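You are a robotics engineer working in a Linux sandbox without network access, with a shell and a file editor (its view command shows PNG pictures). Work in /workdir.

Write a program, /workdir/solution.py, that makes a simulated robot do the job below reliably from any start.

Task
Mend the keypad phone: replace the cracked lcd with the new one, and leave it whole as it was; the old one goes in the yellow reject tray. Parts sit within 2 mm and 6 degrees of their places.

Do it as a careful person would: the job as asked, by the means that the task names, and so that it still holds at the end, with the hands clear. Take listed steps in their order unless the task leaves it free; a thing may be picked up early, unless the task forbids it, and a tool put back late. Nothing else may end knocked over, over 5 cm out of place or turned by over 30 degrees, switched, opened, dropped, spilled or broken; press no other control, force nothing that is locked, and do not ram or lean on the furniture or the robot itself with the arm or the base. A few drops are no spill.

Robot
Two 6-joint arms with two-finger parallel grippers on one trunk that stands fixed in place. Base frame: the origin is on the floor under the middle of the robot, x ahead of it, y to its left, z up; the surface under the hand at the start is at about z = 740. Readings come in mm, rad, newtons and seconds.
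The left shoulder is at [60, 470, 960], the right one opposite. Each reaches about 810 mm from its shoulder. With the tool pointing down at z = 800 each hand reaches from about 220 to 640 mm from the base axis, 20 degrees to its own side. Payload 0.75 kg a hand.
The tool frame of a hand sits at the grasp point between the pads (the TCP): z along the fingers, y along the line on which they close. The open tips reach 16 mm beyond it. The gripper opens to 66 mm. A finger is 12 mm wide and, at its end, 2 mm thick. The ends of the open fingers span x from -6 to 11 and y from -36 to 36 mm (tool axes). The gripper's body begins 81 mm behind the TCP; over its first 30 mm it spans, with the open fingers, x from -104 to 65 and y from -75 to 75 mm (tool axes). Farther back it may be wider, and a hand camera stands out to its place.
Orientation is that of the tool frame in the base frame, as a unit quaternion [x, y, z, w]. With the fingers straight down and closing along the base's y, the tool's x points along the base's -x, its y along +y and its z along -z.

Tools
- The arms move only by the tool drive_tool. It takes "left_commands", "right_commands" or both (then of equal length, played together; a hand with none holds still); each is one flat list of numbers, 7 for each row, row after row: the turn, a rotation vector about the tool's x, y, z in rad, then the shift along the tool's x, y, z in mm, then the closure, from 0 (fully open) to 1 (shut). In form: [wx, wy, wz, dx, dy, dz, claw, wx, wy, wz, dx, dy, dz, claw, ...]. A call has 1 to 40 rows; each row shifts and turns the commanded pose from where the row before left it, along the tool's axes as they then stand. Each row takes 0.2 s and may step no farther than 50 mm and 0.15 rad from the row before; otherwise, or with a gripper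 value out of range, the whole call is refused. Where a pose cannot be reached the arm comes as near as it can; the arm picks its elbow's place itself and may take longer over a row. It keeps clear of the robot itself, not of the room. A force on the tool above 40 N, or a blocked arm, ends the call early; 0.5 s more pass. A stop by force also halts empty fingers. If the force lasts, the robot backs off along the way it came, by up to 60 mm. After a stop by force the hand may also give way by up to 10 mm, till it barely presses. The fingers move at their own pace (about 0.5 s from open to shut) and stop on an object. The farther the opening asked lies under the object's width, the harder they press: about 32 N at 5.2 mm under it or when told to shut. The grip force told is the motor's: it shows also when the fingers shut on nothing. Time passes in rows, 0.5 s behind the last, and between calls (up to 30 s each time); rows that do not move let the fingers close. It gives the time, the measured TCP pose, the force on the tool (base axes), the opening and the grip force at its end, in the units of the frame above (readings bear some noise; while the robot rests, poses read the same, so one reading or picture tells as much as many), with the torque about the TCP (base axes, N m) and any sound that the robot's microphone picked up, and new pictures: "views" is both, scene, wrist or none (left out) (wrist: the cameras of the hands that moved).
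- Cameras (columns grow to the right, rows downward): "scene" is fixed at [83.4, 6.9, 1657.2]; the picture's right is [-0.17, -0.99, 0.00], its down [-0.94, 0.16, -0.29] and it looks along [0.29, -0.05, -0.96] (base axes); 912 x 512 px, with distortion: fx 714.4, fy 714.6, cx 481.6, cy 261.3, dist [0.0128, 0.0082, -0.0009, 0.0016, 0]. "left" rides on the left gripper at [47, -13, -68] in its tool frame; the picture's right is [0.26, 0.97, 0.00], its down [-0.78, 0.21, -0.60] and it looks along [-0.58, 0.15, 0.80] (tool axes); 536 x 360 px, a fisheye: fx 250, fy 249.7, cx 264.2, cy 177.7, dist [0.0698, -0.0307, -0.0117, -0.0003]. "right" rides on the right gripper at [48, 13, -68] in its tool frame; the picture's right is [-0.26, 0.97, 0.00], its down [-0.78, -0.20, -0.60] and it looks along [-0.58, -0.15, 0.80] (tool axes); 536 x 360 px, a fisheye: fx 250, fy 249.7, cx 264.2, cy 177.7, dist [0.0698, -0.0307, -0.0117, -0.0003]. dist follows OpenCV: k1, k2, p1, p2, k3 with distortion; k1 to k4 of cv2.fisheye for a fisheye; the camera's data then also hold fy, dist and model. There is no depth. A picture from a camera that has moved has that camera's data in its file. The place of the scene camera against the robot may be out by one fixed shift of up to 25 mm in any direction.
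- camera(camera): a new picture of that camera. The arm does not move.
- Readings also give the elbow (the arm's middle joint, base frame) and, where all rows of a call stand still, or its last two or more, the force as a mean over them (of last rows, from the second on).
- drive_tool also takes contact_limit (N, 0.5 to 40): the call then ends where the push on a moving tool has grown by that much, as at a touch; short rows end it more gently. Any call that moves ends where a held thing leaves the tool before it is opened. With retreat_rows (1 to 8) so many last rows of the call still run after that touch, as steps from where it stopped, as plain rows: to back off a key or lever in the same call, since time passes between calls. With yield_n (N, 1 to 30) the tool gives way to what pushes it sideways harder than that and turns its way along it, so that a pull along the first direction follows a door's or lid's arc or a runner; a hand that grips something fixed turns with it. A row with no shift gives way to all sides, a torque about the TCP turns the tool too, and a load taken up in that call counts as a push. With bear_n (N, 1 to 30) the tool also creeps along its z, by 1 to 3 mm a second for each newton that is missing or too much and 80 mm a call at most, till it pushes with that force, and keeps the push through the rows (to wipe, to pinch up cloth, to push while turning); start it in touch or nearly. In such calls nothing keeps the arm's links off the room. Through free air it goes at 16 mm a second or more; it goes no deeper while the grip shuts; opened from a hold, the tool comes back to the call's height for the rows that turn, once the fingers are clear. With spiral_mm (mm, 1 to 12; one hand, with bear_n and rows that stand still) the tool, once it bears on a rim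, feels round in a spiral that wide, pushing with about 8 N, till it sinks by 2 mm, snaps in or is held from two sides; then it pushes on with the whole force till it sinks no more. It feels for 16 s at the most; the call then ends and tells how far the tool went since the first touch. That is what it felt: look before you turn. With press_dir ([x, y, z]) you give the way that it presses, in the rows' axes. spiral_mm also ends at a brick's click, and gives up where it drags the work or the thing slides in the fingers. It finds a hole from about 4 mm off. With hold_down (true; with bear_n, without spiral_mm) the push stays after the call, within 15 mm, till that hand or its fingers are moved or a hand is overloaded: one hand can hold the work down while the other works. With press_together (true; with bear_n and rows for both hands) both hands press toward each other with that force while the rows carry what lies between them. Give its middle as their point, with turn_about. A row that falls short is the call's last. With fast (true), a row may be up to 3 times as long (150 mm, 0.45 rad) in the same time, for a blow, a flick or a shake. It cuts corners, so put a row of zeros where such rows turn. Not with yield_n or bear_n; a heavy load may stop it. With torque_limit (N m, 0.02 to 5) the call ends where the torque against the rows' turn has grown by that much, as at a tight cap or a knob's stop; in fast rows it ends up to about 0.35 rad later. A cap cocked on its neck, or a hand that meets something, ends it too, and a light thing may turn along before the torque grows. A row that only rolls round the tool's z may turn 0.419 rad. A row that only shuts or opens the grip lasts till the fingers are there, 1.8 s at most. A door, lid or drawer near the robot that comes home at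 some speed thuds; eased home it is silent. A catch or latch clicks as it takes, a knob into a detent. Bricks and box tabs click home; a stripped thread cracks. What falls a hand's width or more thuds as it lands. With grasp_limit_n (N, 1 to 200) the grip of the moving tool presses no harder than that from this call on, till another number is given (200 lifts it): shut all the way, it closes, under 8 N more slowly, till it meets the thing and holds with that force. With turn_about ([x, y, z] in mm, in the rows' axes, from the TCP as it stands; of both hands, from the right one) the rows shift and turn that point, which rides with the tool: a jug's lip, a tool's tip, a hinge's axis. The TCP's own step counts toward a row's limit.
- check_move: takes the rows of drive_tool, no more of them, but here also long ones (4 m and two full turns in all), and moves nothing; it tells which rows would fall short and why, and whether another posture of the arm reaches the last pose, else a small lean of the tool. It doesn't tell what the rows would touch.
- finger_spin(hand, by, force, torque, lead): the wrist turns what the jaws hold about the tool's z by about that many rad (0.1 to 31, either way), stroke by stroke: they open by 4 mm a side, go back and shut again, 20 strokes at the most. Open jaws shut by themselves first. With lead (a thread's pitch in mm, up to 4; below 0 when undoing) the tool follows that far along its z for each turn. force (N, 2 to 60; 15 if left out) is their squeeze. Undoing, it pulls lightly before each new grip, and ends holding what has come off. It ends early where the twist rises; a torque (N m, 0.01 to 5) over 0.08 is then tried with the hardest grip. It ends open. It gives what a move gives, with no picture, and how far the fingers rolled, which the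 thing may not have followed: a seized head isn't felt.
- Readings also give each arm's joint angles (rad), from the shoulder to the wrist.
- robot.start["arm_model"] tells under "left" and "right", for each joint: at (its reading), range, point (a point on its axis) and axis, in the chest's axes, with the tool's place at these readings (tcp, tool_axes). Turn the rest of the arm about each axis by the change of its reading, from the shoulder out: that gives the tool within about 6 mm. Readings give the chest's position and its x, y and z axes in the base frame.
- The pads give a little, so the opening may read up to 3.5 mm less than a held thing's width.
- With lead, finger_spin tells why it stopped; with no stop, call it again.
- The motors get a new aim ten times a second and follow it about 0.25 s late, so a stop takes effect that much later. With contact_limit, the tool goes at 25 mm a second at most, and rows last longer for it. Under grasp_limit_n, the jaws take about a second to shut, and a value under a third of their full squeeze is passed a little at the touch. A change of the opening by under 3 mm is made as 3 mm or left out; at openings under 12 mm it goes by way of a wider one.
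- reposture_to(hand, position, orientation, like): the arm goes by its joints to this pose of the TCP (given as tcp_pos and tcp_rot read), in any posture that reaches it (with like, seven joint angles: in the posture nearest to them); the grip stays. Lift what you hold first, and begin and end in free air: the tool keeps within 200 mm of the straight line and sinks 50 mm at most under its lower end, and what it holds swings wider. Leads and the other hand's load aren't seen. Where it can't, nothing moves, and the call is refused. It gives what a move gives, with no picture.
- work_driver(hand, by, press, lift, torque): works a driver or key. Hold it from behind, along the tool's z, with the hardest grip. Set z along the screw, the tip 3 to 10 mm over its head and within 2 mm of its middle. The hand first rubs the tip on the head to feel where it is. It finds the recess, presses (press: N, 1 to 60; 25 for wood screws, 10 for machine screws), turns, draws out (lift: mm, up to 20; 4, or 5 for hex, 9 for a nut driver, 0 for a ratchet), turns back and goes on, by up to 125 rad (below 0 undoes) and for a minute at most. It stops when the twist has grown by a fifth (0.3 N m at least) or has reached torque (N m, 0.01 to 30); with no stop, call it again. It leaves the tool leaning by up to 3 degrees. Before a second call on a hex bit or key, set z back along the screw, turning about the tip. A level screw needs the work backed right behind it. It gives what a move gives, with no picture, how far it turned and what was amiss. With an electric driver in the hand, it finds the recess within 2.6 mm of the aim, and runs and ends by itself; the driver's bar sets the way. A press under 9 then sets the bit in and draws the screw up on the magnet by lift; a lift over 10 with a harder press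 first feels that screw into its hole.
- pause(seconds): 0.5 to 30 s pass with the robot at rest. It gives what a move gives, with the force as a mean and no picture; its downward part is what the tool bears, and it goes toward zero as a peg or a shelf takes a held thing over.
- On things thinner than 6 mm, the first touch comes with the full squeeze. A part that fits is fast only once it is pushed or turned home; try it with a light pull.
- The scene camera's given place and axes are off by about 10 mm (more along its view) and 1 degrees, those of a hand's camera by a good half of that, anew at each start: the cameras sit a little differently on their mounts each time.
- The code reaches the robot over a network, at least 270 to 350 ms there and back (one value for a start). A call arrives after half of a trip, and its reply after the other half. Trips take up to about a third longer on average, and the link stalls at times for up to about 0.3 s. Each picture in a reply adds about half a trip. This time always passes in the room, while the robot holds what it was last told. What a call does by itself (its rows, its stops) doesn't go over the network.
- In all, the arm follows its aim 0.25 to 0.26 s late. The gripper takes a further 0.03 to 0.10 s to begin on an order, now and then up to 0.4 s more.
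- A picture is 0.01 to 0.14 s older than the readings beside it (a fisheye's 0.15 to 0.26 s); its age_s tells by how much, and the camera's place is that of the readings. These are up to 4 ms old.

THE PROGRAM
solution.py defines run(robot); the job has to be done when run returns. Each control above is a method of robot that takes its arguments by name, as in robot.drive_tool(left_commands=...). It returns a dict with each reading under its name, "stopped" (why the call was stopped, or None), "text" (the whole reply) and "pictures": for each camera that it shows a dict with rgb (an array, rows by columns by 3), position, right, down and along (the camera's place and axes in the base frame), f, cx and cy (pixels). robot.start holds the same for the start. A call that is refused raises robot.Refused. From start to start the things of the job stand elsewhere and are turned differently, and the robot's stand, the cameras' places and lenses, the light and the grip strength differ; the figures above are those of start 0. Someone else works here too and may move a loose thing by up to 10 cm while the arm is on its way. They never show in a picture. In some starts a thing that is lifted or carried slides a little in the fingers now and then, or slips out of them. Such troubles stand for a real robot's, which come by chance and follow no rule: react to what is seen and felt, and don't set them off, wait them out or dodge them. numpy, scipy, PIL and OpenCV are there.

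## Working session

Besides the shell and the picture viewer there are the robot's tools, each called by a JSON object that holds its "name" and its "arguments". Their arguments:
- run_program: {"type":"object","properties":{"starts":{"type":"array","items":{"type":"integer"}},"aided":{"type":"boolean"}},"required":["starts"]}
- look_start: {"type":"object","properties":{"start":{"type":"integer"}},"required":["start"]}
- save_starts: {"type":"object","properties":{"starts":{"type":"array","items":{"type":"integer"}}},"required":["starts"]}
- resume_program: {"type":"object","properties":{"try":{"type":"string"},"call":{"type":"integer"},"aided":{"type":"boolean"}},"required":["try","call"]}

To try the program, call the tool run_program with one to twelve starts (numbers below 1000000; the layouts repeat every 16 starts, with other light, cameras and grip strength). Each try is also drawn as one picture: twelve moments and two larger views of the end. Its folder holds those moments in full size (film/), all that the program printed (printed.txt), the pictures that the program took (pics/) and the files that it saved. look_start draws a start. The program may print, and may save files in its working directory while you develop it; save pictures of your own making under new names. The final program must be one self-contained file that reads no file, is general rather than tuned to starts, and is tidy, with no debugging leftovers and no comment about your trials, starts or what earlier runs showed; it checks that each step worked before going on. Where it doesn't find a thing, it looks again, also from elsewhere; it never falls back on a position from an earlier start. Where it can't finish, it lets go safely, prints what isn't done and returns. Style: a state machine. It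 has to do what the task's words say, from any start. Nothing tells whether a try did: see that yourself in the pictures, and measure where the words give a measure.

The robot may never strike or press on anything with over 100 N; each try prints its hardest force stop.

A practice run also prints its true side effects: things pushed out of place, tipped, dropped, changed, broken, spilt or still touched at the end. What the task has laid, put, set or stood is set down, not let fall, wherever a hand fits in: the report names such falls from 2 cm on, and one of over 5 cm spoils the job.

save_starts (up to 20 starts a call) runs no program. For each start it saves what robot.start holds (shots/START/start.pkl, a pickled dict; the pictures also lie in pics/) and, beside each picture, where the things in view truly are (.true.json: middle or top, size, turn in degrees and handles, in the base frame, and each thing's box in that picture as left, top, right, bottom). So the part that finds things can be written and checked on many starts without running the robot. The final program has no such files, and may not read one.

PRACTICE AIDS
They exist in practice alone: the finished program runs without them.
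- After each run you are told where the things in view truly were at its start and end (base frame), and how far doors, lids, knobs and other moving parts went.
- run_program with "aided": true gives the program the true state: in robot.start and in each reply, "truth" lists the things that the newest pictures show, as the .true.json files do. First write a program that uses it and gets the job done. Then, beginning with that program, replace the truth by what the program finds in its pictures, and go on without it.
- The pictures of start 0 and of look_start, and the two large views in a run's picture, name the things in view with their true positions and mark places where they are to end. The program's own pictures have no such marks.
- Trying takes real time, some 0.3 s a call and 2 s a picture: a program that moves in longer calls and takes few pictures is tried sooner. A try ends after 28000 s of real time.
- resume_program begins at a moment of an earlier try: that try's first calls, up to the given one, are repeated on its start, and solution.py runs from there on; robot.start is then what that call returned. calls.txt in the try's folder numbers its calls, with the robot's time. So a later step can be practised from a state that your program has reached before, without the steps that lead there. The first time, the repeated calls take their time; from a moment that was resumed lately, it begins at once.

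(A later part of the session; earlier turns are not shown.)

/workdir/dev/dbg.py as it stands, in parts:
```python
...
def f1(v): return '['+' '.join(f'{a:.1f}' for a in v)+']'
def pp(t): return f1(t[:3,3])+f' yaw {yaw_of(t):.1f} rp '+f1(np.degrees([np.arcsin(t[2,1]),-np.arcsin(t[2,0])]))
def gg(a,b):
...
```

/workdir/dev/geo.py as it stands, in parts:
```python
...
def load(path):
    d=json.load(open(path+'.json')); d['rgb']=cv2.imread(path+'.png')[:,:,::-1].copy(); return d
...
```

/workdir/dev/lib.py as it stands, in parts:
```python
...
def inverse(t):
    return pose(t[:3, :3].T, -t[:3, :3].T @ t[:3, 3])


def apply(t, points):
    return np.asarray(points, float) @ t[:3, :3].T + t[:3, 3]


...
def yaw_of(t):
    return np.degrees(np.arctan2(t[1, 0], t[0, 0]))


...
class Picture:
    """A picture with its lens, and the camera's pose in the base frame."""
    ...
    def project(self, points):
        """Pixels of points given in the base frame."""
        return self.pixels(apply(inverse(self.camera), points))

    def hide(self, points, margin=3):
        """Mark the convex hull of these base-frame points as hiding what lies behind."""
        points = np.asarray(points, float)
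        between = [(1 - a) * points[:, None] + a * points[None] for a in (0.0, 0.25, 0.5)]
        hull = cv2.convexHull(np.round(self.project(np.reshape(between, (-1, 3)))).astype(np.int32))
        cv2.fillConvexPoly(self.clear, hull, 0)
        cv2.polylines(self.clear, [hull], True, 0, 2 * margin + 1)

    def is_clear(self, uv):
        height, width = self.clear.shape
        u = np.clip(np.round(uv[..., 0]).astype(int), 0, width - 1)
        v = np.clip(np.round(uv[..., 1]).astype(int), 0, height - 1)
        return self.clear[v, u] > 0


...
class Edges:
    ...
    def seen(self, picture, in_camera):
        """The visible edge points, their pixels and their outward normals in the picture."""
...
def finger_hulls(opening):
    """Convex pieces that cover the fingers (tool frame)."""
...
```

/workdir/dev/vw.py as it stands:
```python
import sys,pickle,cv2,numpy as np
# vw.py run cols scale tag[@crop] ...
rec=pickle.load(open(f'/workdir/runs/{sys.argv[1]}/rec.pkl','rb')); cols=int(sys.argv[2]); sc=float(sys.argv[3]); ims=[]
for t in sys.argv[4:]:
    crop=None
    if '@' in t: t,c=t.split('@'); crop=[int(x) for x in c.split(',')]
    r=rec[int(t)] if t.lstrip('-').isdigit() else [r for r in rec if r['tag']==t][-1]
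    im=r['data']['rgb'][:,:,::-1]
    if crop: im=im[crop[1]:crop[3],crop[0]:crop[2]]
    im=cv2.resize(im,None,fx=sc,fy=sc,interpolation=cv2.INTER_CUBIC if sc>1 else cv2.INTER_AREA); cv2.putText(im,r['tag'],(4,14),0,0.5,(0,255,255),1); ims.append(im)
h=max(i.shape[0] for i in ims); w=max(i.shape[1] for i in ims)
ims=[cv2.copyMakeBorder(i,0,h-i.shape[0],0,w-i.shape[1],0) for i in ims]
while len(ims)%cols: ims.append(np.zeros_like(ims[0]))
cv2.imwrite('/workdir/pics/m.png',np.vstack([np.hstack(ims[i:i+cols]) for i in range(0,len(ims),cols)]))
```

{"name": "run_program", "arguments": {"starts": [9], "aided": true}}

```text
start 9: the program ran to its end; ended at 98 s after 55 calls; force stops 0; side effects: none; picture: runs/011_start9/film.png
truly, at the start (base frame, mm): key mat middle [376.0, 53.0, 772.0], turned -90.0 degrees; keypad phone body middle [376.0, 80.0, 764.0], turned -90.0 degrees; new lcd middle [323.0, 258.0, 754.0], turned -74.0 degrees; fascia middle [376.0, 80.0, 770.0], turned -90.0 degrees; cracked lcd middle [376.0, 100.0, 770.0], turned -90.0 degrees; yellow reject tray top [342.0, -118.0, 744.0], turned -74.0 degrees; reject tray middle [342.0, -118.0, 751.0], turned -74.0 degrees; spares board middle [321.0, 265.0, 746.0], turned -74.0 degrees; keypad leaflet middle [676.0, -8.0, 873.0], turned -96.0 degrees; black test plug middle [395.0, -420.0, 745.0], turned -90.0 degrees
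truly, at the end (base frame, mm): key mat middle [376.0, 53.0, 772.0], turned -90.0 degrees; keypad phone body middle [376.0, 80.0, 764.0], turned -90.0 degrees; new lcd middle [323.0, 258.0, 754.0], turned -74.0 degrees; fascia middle [281.0, 78.0, 743.0], turned -90.0 degrees; cracked lcd middle [376.0, 100.0, 770.0], turned -90.0 degrees; yellow reject tray top [342.0, -118.0, 744.0], turned -74.0 degrees; spares board middle [321.0, 265.0, 746.0], turned -74.0 degrees; reject tray middle [342.0, -118.0, 751.0], turned -74.0 degrees; black test plug middle [395.0, -420.0, 745.0], turned -90.0 degrees; keypad leaflet middle [676.0, -8.0, 873.0], turned -96.0 degrees; black test lead middle [268.0, -470.0, 742.0]; black test plug middle [395.0, -520.0, 745.0], turned -90.0 degrees; supply switch middle [536.0, -503.0, 817.0], slid to 0.0 (shut 0.0, open 14.0)
truly, parts that move: supply switch slides from 0 (shut) to 14 (open) mm: 0 at the start, 0 to 0 on the way, 0 at the end
```

```bash
cd /workdir; cut -c1-200 runs/011_start*/log.txt; tail -1 runs/011_start9/calls.txt; cd dev; python3 vw.py 011_start9 3 1 parked2 open0 open3 open6 side0 side1
```

```text
mount 1.0 140 [49.7 -14.0 -76.6] yaw 75.2 rp [-36.6 -0.0]
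fascia 1.0 264 [377.1 80.7 772.1] yaw -92.3 rp [1.1 0.9]
at grasp 3 t 25.5 pos [376.0 77.2 782.0] cmd-rd [0.8 -1.1 3.9][-0.7 -0.3 0.0] F [-2.6 2.3 0.0] op 58.0 0.0  
[0.8 -0.3 -0.4][-0.1 -0.1 -0.0]
pull t 29.2 pos [376.7 76.9 784.2] cmd-rd [2.8 -4.3 14.8][-1.4 -0.9 0.0] F [1.7 -1.9 -5.0] op 48.8 33.4  ['heard: pop']
[-0.4 0.3 -2.1][0.0 0.0 0.0] ([376.0, 79.0, 773.0], -90.0, 0, [769.0, 776.0])
pull t 30.9 pos [376.7 76.4 793.8] cmd-rd [3.3 -4.4 13.7][-1.4 -0.9 0.0] F [1.6 -1.0 -4.5] op 48.8 33.2  
[-0.4 0.8 -11.7][0.1 0.1 0.0] ([377.0, 79.0, 782.0], -90.0, 0, [779.0, 786.0])
down t 41.0 pos [281.8 76.4 760.2] cmd-rd [-4.4 1.8 -4.6][0.5 0.5 -0.3] F [0.7 -1.9 1.7] op 48.8 32.8  
[-0.5 0.8 -5.1][0.3 0.3 -0.2] ([281.0, 79.0, 749.0], -90.0, 0, [745.0, 752.0])
down t 42.4 pos [281.0 76.5 758.0] cmd-rd [-3.4 1.3 -4.4][0.4 0.4 -0.1] F [0.6 0.4 2.5] op 48.8 33.8  
[0.3 0.7 -2.9][0.3 0.3 0.0] ([281.0, 79.0, 747.0], -90.0, 0, [743.0, 750.0])
down t 43.9 pos [281.1 76.7 755.9] cmd-rd [-3.4 0.8 -4.3][0.3 0.4 -0.1] F [1.3 0.3 2.3] op 48.8 32.3  
[0.2 0.5 -0.8][0.3 0.3 0.0] ([281.0, 79.0, 744.0], -90.0, 0, [741.0, 748.0])
down t 45.3 pos [280.9 76.7 754.9] cmd-rd [-3.1 0.7 -5.3][0.3 0.4 -0.1] F [0.1 0.7 5.9] op 48.8 32.7  
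[0.4 0.5 0.2][0.3 0.3 0.0] ([281.0, 79.0, 744.0], -90.0, 0, [740.0, 747.0])
down t 46.8 pos [280.9 76.7 754.8] cmd-rd [-3.1 0.7 -7.2][0.3 0.4 -0.1] F [-1.8 3.6 10.7] op 48.8 32.9  
[0.4 0.5 0.3][0.3 0.3 0.0] ([281.0, 79.0, 743.0], -90.0, 0, [740.0, 747.0])
down t 48.3 pos [281.0 76.6 754.8] cmd-rd [-3.2 0.8 -9.2][0.3 0.4 -0.1] F [-3.0 6.1 15.4] op 48.8 33.4  
[0.3 0.6 0.3][0.3 0.3 0.0] ([281.0, 79.0, 743.0], -90.0, 0, [740.0, 747.0])
down t 49.7 pos [281.2 76.3 754.5] cmd-rd [-3.4 1.1 -10.9][0.4 0.5 -0.2] F [-4.0 8.0 17.5] op 48.8 33.1  
[0.1 0.9 0.6][0.4 0.4 -0.1] ([281.0, 79.0, 743.0], -90.0, 0, [740.0, 747.0])
([281.0, 78.0, 743.0], -90.0, 0, [740.0, 747.0])
55 97.9 s drive_tool
```

View /workdir/pics/m.png

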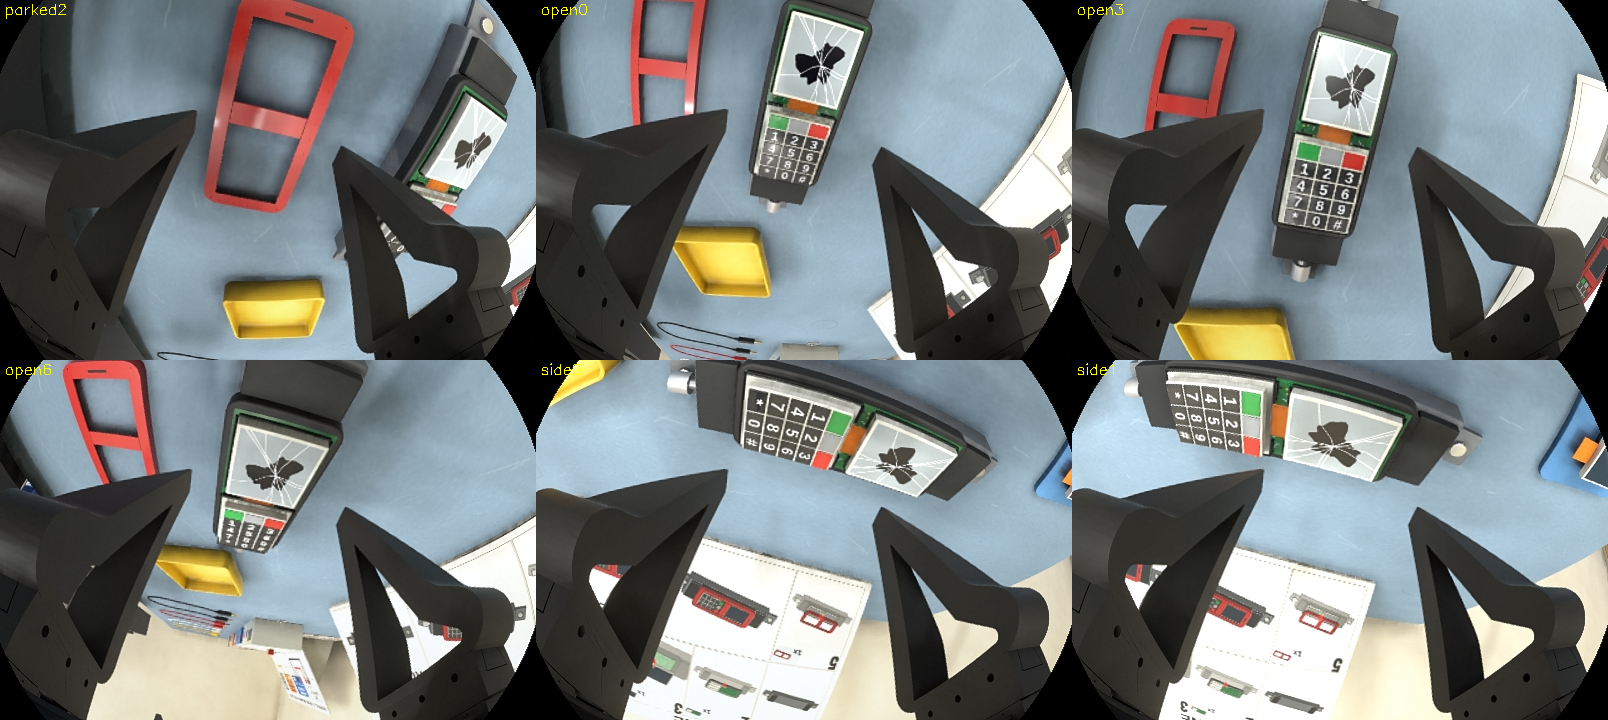

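```bash
cd /workdir/dev; cat > off.py <<'E'
from lib import *
import pickle
np.set_printoptions(precision=2, suppress=True, linewidth=200)
def f1(v): return '['+' '.join(f'{a:.1f}' for a in v)+']'
def pp(t): return f1(t[:3,3])+f' yaw {yaw_of(t):.1f} rp '+f1(np.degrees([np.arcsin(t[2,1]),-np.arcsin(t[2,0])]))
def recs(run): return pickle.load(open(f'/workdir/runs/{run}/rec.pkl','rb'))
def pic(r):
    p=Picture(r['data'],r['pose']@r['mount'])
    for hull in finger_hulls(r['opening']): p.hide(apply(r['pose'],hull))
    return p
def rect(r,T,xr,yr,z=0,s=8,gamma=0.7):
    X,Y=np.meshgrid(np.arange(xr[0],xr[1],1/s),np.arange(yr[1],yr[0],-1/s))
    uv=pic(r).project(apply(T,np.stack([X,Y,X*0+z],-1))).astype(np.float32)
    im=cv2.remap(r['data']['rgb'],uv[...,0],uv[...,1],cv2.INTER_CUBIC)[:,:,::-1]
    im=np.ascontiguousarray((255*(im/255.)**gamma).astype(np.uint8))
    for x in range(int(np.ceil(xr[0]/5))*5,int(xr[1]),5):
        u=int(round((x-xr[0])*s))
        if x%10==0: cv2.putText(im,str(x),(u-8,12),0,0.4,(0,255,255))
        for y in range(int(np.ceil(yr[0]/5))*5,int(yr[1]),5):
            v=int(round((yr[1]-y)*s)); cv2.circle(im,(u,v),1,(255,0,255),-1)
            if y%10==0: cv2.putText(im,str(y),(2,v+4),0,0.4,(0,255,255))
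    return im
def overlay(p,items,sc=2,crop=(100,0,440,340),mask=True):
    im=p.rgb[:,:,::-1].clip(0,255).astype(np.uint8).copy()
    if mask: im[p.clear==0]=im[p.clear==0]//2+np.uint8([60,0,0])
    im=cv2.resize(im[crop[1]:crop[3],crop[0]:crop[2]],None,fx=sc,fy=sc,interpolation=cv2.INTER_CUBIC)
    for (e,T),c in zip(items,[(0,255,255),(255,0,255),(0,255,0),(255,255,0)]*3):
        _,uv,_=e.seen(p,inverse(p.camera)@T)
        for a in uv[p.is_clear(uv)]: cv2.circle(im,(int(round((a[0]-crop[0]+.5)*sc-.5)),int(round((a[1]-crop[1]+.5)*sc-.5))),1,c,-1)
    return im
def sheet(ims,cols,out='/workdir/pics/m.png'):
    h=max(i.shape[0] for i in ims); w=max(i.shape[1] for i in ims)
    ims=[cv2.copyMakeBorder(i,0,h-i.shape[0],0,w-i.shape[1],0) for i in ims]
    while len(ims)%cols: ims.append(np.zeros_like(ims[0]))
    cv2.imwrite(out,np.vstack([np.hstack(ims[i:i+cols]) for i in range(0,len(ims),cols)]))
E
cat > t7.py <<'E'
from off import *
R={r['tag']:r for r in recs('011_start9')}; W=pickle.load(open('../runs/011_start9/state.pkl','rb'))['W']
sheet([rect(R['open1'],W,(-62,2),(-28,28),-2,s=11),rect(R['open4'],W,(-6,58),(-28,28),1,s=11)],2)
a=cv2.imread('../pics/m.png'); b=cv2.resize(R['side1']['data']['rgb'][0:130,60:412,::-1],None,fx=4,fy=4,interpolation=cv2.INTER_CUBIC); b=(255*(b/255.)**.7).astype(np.uint8)
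cv2.imwrite('../pics/m.png',np.vstack([a,b]))
E
python3 t7.py
```

```text
(no output)
```

View /workdir/pics/m.png

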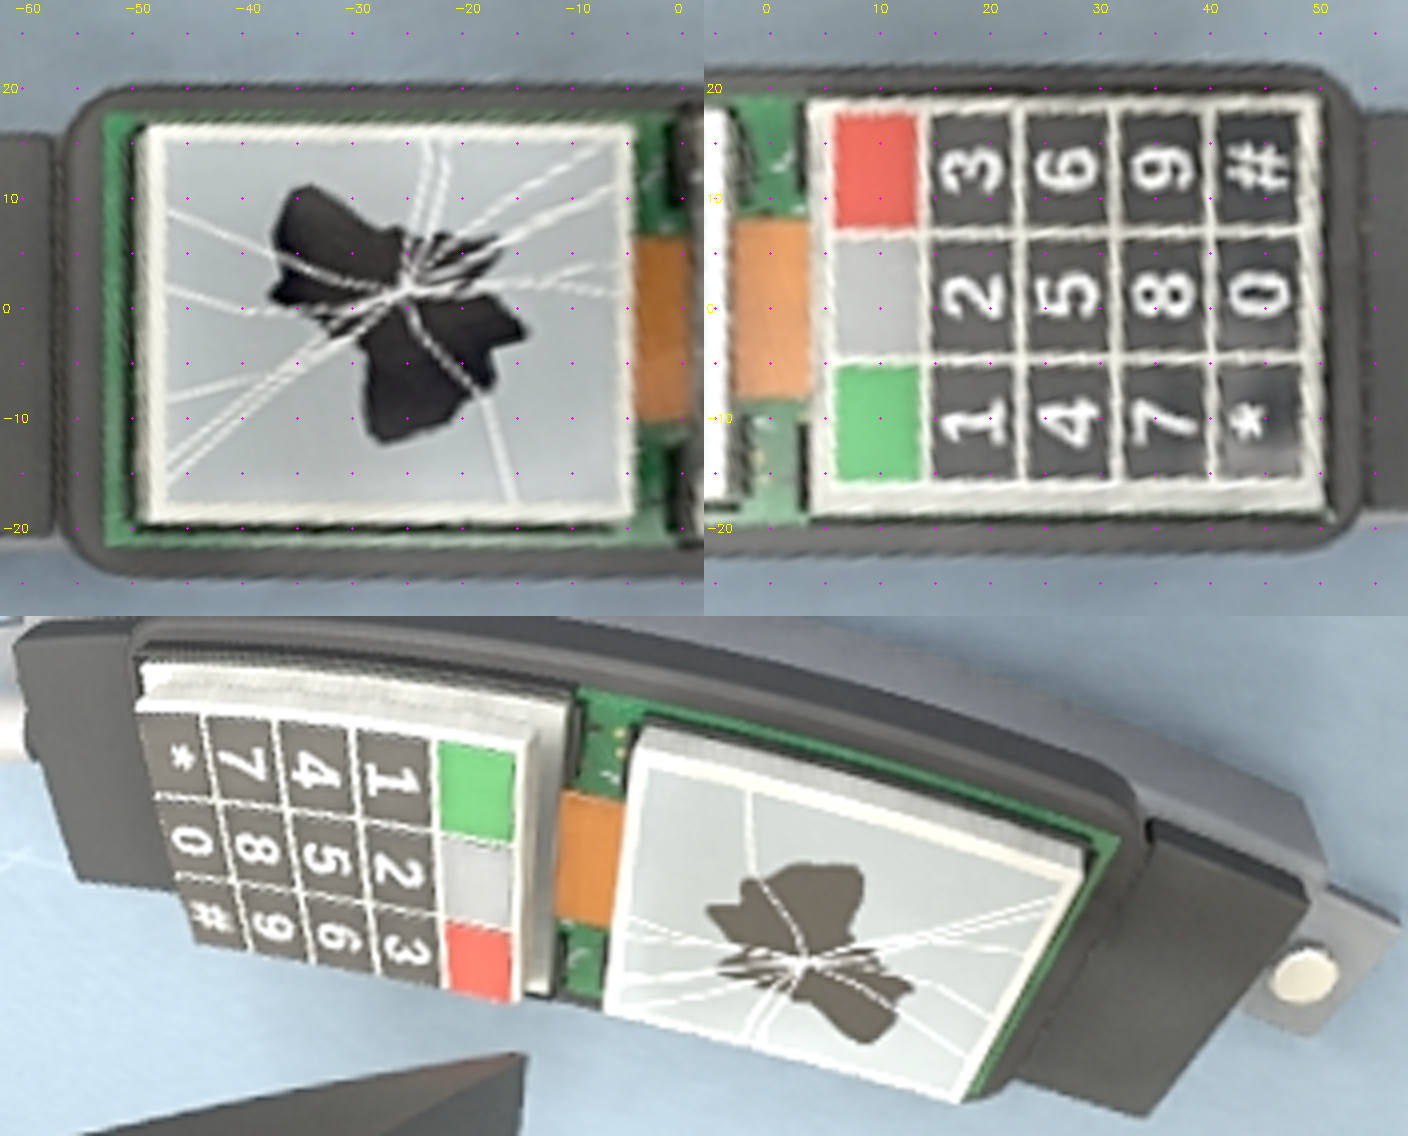

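```bash
cd /workdir; ls; ls src dev runs; cat mk.sh; wc -l src/*.py dev/*.py
```

```text
__pycache__
dev
mk.sh
pics
runs
shots
solution.py
src
start0
tools_ov.py
dev:
base0.py
dbg.py
e1.py
e2.py
e3.py
e4.py
e5.py
e6.py
e7.py
e8.py
e8b.py
fing.pkl
fing.py
geo.py
lib.py
mont.py
off.py
t1.py
t2.py
t3.py
t4.py
t5.py
t6.py
t7.py
vw.py
x0.py

runs:
002_start1
003_start1
004_start10
004_start15
004_start4
004_start5
004_start7
004_start9
005_start9
006_start9
007_start9
008_start9
009_start9
010_start9
011_start9

src:
a_geo.py
b_pic.py
c_fit.py
d_models.py
e_hand.py
#!/bin/bash
cd /workdir; cat src/[a-e]_*.py > dev/lib.py; cat dev/lib.py dev/dbg.py dev/$1 > solution.py; python3 -m py_compile solution.py
   78 src/a_geo.py
   86 src/b_pic.py
  150 src/c_fit.py
   10 src/d_models.py
  180 src/e_hand.py
   34 dev/base0.py
   30 dev/dbg.py
   22 dev/e1.py
   16 dev/e2.py
   21 dev/e3.py
   29 dev/e4.py
   13 dev/e5.py
   40 dev/e6.py
   23 dev/e7.py
   35 dev/e8.py
   27 dev/e8b.py
   69 dev/fing.py
   59 dev/geo.py
  504 dev/lib.py
   17 dev/mont.py
   35 dev/off.py
    7 dev/t1.py
   16 dev/t2.py
   59 dev/t3.py
   28 dev/t4.py
   20 dev/t5.py
   14 dev/t6.py
    5 dev/t7.py
   14 dev/vw.py
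    8 dev/x0.py
 1649 total
```

```bash
cd /workdir; cat src/a_geo.py src/b_pic.py src/c_fit.py src/d_models.py
```

```text
import cv2
import numpy as np
from scipy.spatial.transform import Rotation

# ---------------------------------------------------------------- rigid poses

UP = np.array([0.0, 0.0, 1.0])


def pose(rot=None, pos=(0.0, 0.0, 0.0)):
    out = np.eye(4)
    if rot is not None:
        out[:3, :3] = rot
    out[:3, 3] = pos
    return out


def shift(x=0.0, y=0.0, z=0.0):
    return pose(pos=(x, y, z))


def turn(axis, degrees):
    return pose(Rotation.from_euler(axis, degrees, degrees=True).as_matrix())


def inverse(t):
    return pose(t[:3, :3].T, -t[:3, :3].T @ t[:3, 3])


def apply(t, points):
    return np.asarray(points, float) @ t[:3, :3].T + t[:3, 3]


def from_twist(v):
    """The pose with rotation vector v[:3] and position v[3:]."""
    return pose(Rotation.from_rotvec(v[:3]).as_matrix(), v[3:])


def to_twist(t):
    return np.r_[Rotation.from_matrix(t[:3, :3]).as_rotvec(), t[:3, 3]]


def gap(goal, now):
    """Turn and shift from one pose to another, in base axes."""
    return np.r_[Rotation.from_matrix(goal[:3, :3] @ now[:3, :3].T).as_rotvec(),
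                 goal[:3, 3] - now[:3, 3]]


def moved(t, v):
    """A pose after a turn about its own origin and a shift, in base axes."""
    return pose(Rotation.from_rotvec(v[:3]).as_matrix() @ t[:3, :3], t[:3, 3] + v[3:])


def raised(t, height):
    return shift(z=height) @ t


def yaw_of(t):
    return np.degrees(np.arctan2(t[1, 0], t[0, 0]))


def lean_of(t):
    """Degrees between a pose's z and the z of the frame it is given in."""
    return np.degrees(np.arccos(np.clip(t[2, 2], -1.0, 1.0)))


def lying(x, y, z, yaw):
    return shift(x, y, z) @ turn('z', yaw)


def wrapped(degrees):
    return (degrees + 180.0) % 360.0 - 180.0


def unit(v):
    return v / (np.linalg.norm(v, axis=-1, keepdims=True) + 1e-12)


# ------------------------------------------------------------------- pictures

class Picture:
    """A picture with its lens, and the camera's pose in the base frame."""

    def __init__(self, data, camera=None):
        self.rgb = cv2.GaussianBlur(np.asarray(data['rgb'], np.float32), (0, 0), 0.6)
        self.focal = np.array([data['f'], data.get('fy', data['f'])], float)
        self.centre = np.array([data['cx'], data['cy']], float)
        self.dist = np.r_[np.asarray(data.get('dist', []), float), np.zeros(5)]
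        self.fisheye = data.get('model') == 'fisheye'
        if camera is None:
            u, _, v = np.linalg.svd(np.array([data['right'], data['down'], data['along']], float).T)
            camera = pose(u @ v, data['position'])
        self.camera = camera
        height, width = self.rgb.shape[:2]
        self.clear = np.zeros((height, width), np.uint8)
        self.clear[3:-3, 3:-3] = 1
        if self.fisheye:
            v, u = np.ogrid[:height, :width]
            self.clear[np.hypot(u - self.centre[0], v - self.centre[1]) > 1.02 * self.focal[0]] = 0

    def pixels(self, points):
        """Pixels of points given in the camera's frame."""
        p, k = np.asarray(points, float), self.dist
        if self.fisheye:
            r = np.hypot(p[..., 0], p[..., 1]) + 1e-9
            t = np.minimum(np.arctan2(r, p[..., 2]), 1.35)
            t2 = t * t
            xy = p[..., :2] * (t * (1 + t2 * (k[0] + t2 * (k[1] + t2 * (k[2] + t2 * k[3])))) / r)[..., None]
        else:
            depth = np.maximum(p[..., 2], 1.0)
            a, b = np.clip(p[..., 0] / depth, -2, 2), np.clip(p[..., 1] / depth, -2, 2)
            r2 = a * a + b * b
            s = 1 + r2 * (k[0] + r2 * (k[1] + r2 * k[4]))
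            xy = np.stack([a * s + 2 * k[2] * a * b + k[3] * (r2 + 2 * a * a),
                           b * s + k[2] * (r2 + 2 * b * b) + 2 * k[3] * a * b], -1)
        return xy * self.focal + self.centre

    def project(self, points):
        """Pixels of points given in the base frame."""
        return self.pixels(apply(inverse(self.camera), points))

    def hide(self, points, margin=3):
        """Mark the convex hull of these base-frame points as hiding what lies behind."""
        points = np.asarray(points, float)
        between = [(1 - a) * points[:, None] + a * points[None] for a in (0.0, 0.25, 0.5)]
        hull = cv2.convexHull(np.round(self.project(np.reshape(between, (-1, 3)))).astype(np.int32))
        cv2.fillConvexPoly(self.clear, hull, 0)
        cv2.polylines(self.clear, [hull], True, 0, 2 * margin + 1)

    def is_clear(self, uv):
        height, width = self.clear.shape
        u = np.clip(np.round(uv[..., 0]).astype(int), 0, width - 1)
        v = np.clip(np.round(uv[..., 1]).astype(int), 0, height - 1)
        return self.clear[v, u] > 0


def sample(image, uv):
    """Bilinear samples of an image at an array of pixels of any shape."""
    flat = uv.reshape(-1, 2).astype(np.float32)
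    count = len(flat)
    flat = np.vstack([flat, np.zeros((-count % 512, 2), np.float32)]).reshape(-1, 512, 2)
    out = cv2.remap(image, flat[..., 0], flat[..., 1], cv2.INTER_LINEAR, borderMode=cv2.BORDER_REPLICATE)
    return out.reshape((-1,) + image.shape[2:])[:count].reshape(uv.shape[:-1] + image.shape[2:])


def find_edges(image, uv, normal, tint, reach):
    """Along each normal: the offset and height of the steepest fall of the tinted value."""
    steps = np.arange(-reach - 1.5, reach + 1.51, 0.5)
    side = normal[:, ::-1] * [1, -1]
    line = uv[:, None] + steps[None, :, None] * normal[:, None]
    colours = sum(sample(image, line + a * side[:, None]) for a in (-1, 0, 1)) / 3
    profile = np.einsum('nkc,nc->nk', colours, tint)
    fall = (profile[:, :-4] - profile[:, 4:] + profile[:, 1:-3] - profile[:, 3:-1]) / 1.5
    steps = steps[2:-2]
    peak = np.zeros(fall.shape, bool)
    peak[:, 1:-1] = (fall[:, 1:-1] >= fall[:, :-2]) & (fall[:, 1:-1] >= fall[:, 2:])
    merit = np.where(peak, np.sqrt(np.maximum(fall, 0)) * np.exp(-0.5 * (steps / reach) ** 2), 0)
    at = np.clip(merit.argmax(1), 1, len(steps) - 2)
    rows = np.arange(len(uv))
    a, b, c = fall[rows, at - 1], fall[rows, at], fall[rows, at + 1]
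    offset = steps[at] + 0.5 * np.clip(0.5 * (a - c) / np.minimum(a - 2 * b + c, -1e-6), -1, 1)
    return offset, np.where(peak[rows, at], b, 0)


# --------------------------------------------------------------- edge models

class Edges:
    """Points on a thing's edges, each with its direction, its outward side and the colour step there.

    drop is the height of a wall of the same colour under the edge: where the
    camera sees that wall, the step lies at the wall's foot.
    """

    FIELDS = ('point', 'along', 'out', 'tint', 'drop')

    def __init__(self, point, along, out, tint, drop):
        self.point, self.along, self.out, self.tint, self.drop = point, along, out, tint, drop

    def __add__(self, other):
        return Edges(*(np.concatenate([getattr(self, f), getattr(other, f)]) for f in self.FIELDS))

    def __len__(self):
        return len(self.point)

    def only(self, keep):
        return Edges(*(getattr(self, f)[keep] for f in self.FIELDS))

    def placed(self, t):
        rot = t[:3, :3].T
        return Edges(apply(t, self.point), self.along @ rot, self.out @ rot, self.tint, self.drop)

    def seen(self, picture, in_camera):
        """The visible edge points, their pixels and their outward normals in the picture."""
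        eye = inverse(in_camera)[:3, 3]
        facing = ((eye - self.point) * self.out).sum(1) > 0
        point = self.point - np.outer(facing * self.drop, UP)
        uv, ahead, outside = picture.pixels(apply(in_camera, np.array(
            [point, point + 0.3 * self.along, point + 0.3 * self.out])))
        normal = unit(ahead - uv)[:, ::-1] * [1, -1]
        return point, uv, normal * np.where(((outside - uv) * normal).sum(1) < 0, -1, 1)[:, None]


def segment(a, b, out, tint, drop=0.0, spacing=2.0):
    a, b = np.array(a, float), np.array(b, float)
    count = max(2, int(round(np.linalg.norm(b - a) / spacing)) + 1)
    rows = np.ones((count, 1))
    return Edges(np.linspace(a, b, count), rows * unit(b - a), rows * np.array(out, float),
                 rows * np.array(tint, float), np.full(count, float(drop)))


def rectangle(x0, x1, half, z, tint, drop=0.0, corner=1.5, hole=False, y=0.0, sides='xXyY', spacing=2.0):
    """The edges of a level rectangle whose inside (for a hole: outside) has the tint."""
    s = -1.0 if hole else 1.0
    y0, y1 = y - half, y + half
    lines = {'x': ((x0, y0 + corner, z), (x0, y1 - corner, z), (-s, 0, 0)),
             'X': ((x1, y0 + corner, z), (x1, y1 - corner, z), (s, 0, 0)),
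             'y': ((x0 + corner, y0, z), (x1 - corner, y0, z), (0, -s, 0)),
             'Y': ((x0 + corner, y1, z), (x1 - corner, y1, z), (0, s, 0))}
    parts = [segment(*lines[side], tint, drop, spacing) for side in sides]
    return sum(parts[1:], parts[0])


class Fit:
    """A fitted pose, the share of the clear edge points that agree, and their number."""

    def __init__(self, t, share, count, spread):
        self.pose, self.share, self.count, self.spread = t, share, count, spread


EDGE_MIN = 10.0


def refine(views, start, sigma, reaches=(6, 4, 2.5, 2), prior=None):
    """Fit one pose to the edges in (picture, edges) views.

    sigma holds the prior's spread: degrees about, and mm along, the thing's axes.
    """
    prior = start if prior is None else prior
    stiff = 1.0 / np.r_[np.radians(sigma[:3]), sigma[3:]]
    nudges = np.diag([1e-4] * 3 + [1e-2] * 3)
    nudged = [from_twist(v) for v in nudges]
    t = start
    for reach in reaches:
        found = []
        for picture, edges in views:
            to_camera = inverse(picture.camera)
            point, uv, normal = edges.seen(picture, to_camera @ t)
            offset, height = find_edges(picture.rgb, uv, normal, edges.tint, reach)
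            goal = uv + offset[:, None] * normal
            clear = picture.is_clear(uv) & picture.is_clear(goal)
            found.append((picture, to_camera, point[clear], goal[clear], normal[clear], height[clear]))
        height = np.concatenate([f[5] for f in found])
        trust = np.clip(height / (2.5 * EDGE_MIN), 0, 1) * (height > EDGE_MIN)

        def misses(at):
            return np.concatenate([((pic.pixels(apply(cam @ at, p)) - q) * n).sum(1)
                                   for pic, cam, p, q, n, _ in found])

        for scale in (0.6, 0.4, 0.25, 0.25):
            miss = misses(t)
            slope = np.array([misses(t @ n) - miss for n in nudged]).T / nudges.diagonal()
            weight = trust / (1 + (miss / (scale * reach)) ** 2) ** 2 / 0.6 ** 2
            normal_matrix = slope.T @ (slope * weight[:, None]) + np.diag(stiff ** 2)
            pull = slope.T @ (weight * miss) + stiff ** 2 * to_twist(inverse(prior) @ t)
            t = t @ from_twist(-np.linalg.solve(normal_matrix, pull))
    agree = (np.abs(misses(t)) < 0.8) & (height > EDGE_MIN)
    spread = np.sqrt(np.diag(np.linalg.inv(normal_matrix)))
    return Fit(t, agree.sum() / max(len(agree), 1), int(agree.sum()), np.r_[np.degrees(spread[:3]), spread[3:]])


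def best_guesses(picture, edges, guesses, keep=3, blur=1.5):
    """The poses, of many, at which the edges best meet the picture's colour steps."""
    image = cv2.GaussianBlur(picture.rgb, (0, 0), blur)
    edges = edges.only(slice(None, None, max(1, len(edges) // 90)))
    guesses = inverse(picture.camera) @ np.asarray(guesses)
    eye = inverse(guesses[len(guesses) // 2])[:3, 3]
    point = edges.point - np.outer((((eye - edges.point) * edges.out).sum(1) > 0) * edges.drop, UP)
    scores = []
    for chunk in np.array_split(guesses, 1 + len(guesses) // 1000):
        uv, outside = (picture.pixels(p @ chunk[:, :3, :3].transpose(0, 2, 1) + chunk[:, None, :3, 3])
                       for p in (point, point + 0.3 * edges.out))
        step = unit(outside - uv) * 1.3 * blur
        fall = ((sample(image, uv - step) - sample(image, uv + step)) * edges.tint).sum(-1)
        scores.append((np.tanh(fall / 30.0) * picture.is_clear(uv)).sum(1))
    best = []
    for i in np.argsort(-np.concatenate(scores))[:300]:
        if all(np.abs(apply(guesses[i], point) - apply(b, point)).max() > 3.0 for b in best):
            best.append(guesses[i])
            if len(best) == keep:
                break
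    return [picture.camera @ b for b in best]


def spread_around(t, xy, step, yaws=(0.0,), heights=(0.0,)):
    """A grid of poses round t, in its own axes."""
    line = np.arange(-np.ceil(xy / step), np.ceil(xy / step) + 0.5) * step
    grid = np.array(np.meshgrid(line, line, heights)).reshape(3, -1).T
    out = np.tile(np.array([turn('z', yaw) for yaw in yaws])[:, None], (1, len(grid), 1, 1))
    out[:, :, :3, 3] = grid
    return t @ out.reshape(-1, 4, 4)


def locate(picture, edges, guess, xy, yaw=4.0, height=0.0, sigma=(3, 3, 6, 10, 10, 6)):
    """Search round a guess for the thing, and fit it."""
    distance = np.linalg.norm(guess[:3, 3] - picture.camera[:3, 3])
    step = max(1.0, 3.0 * distance / picture.focal[0])
    size = np.linalg.norm(edges.point[:, :2], axis=1).max()
    yaws = np.linspace(-yaw, yaw, 1 + 2 * int(np.ceil(np.radians(yaw) * size / (1.5 * step))))
    heights = np.linspace(-height, height, 1 + 2 * int(np.ceil(height * size / distance / (1.5 * step))))
    starts = best_guesses(picture, edges, spread_around(guess, xy, step, yaws, heights))
    fits = [refine([(picture, edges)], s, np.array(sigma, float), prior=guess) for s in starts]
    return max(fits, key=lambda fit: fit.count)


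# ------------------------------------------------------- the phone and its parts

BRIGHT = np.array([0.33, 0.34, 0.33])
RED = np.array([1.0, -1.0, 0.0])

FASCIA_EDGES = (rectangle(-57.0, 57.0, 25.0, 0.0, RED, drop=6.2, corner=10.0)
                + rectangle(-46.5, -7.5, 18.2, 0.0, RED, drop=0.45, hole=True)
                + rectangle(3.65, 49.25, 18.2, 0.0, RED, drop=0.45, hole=True))
```

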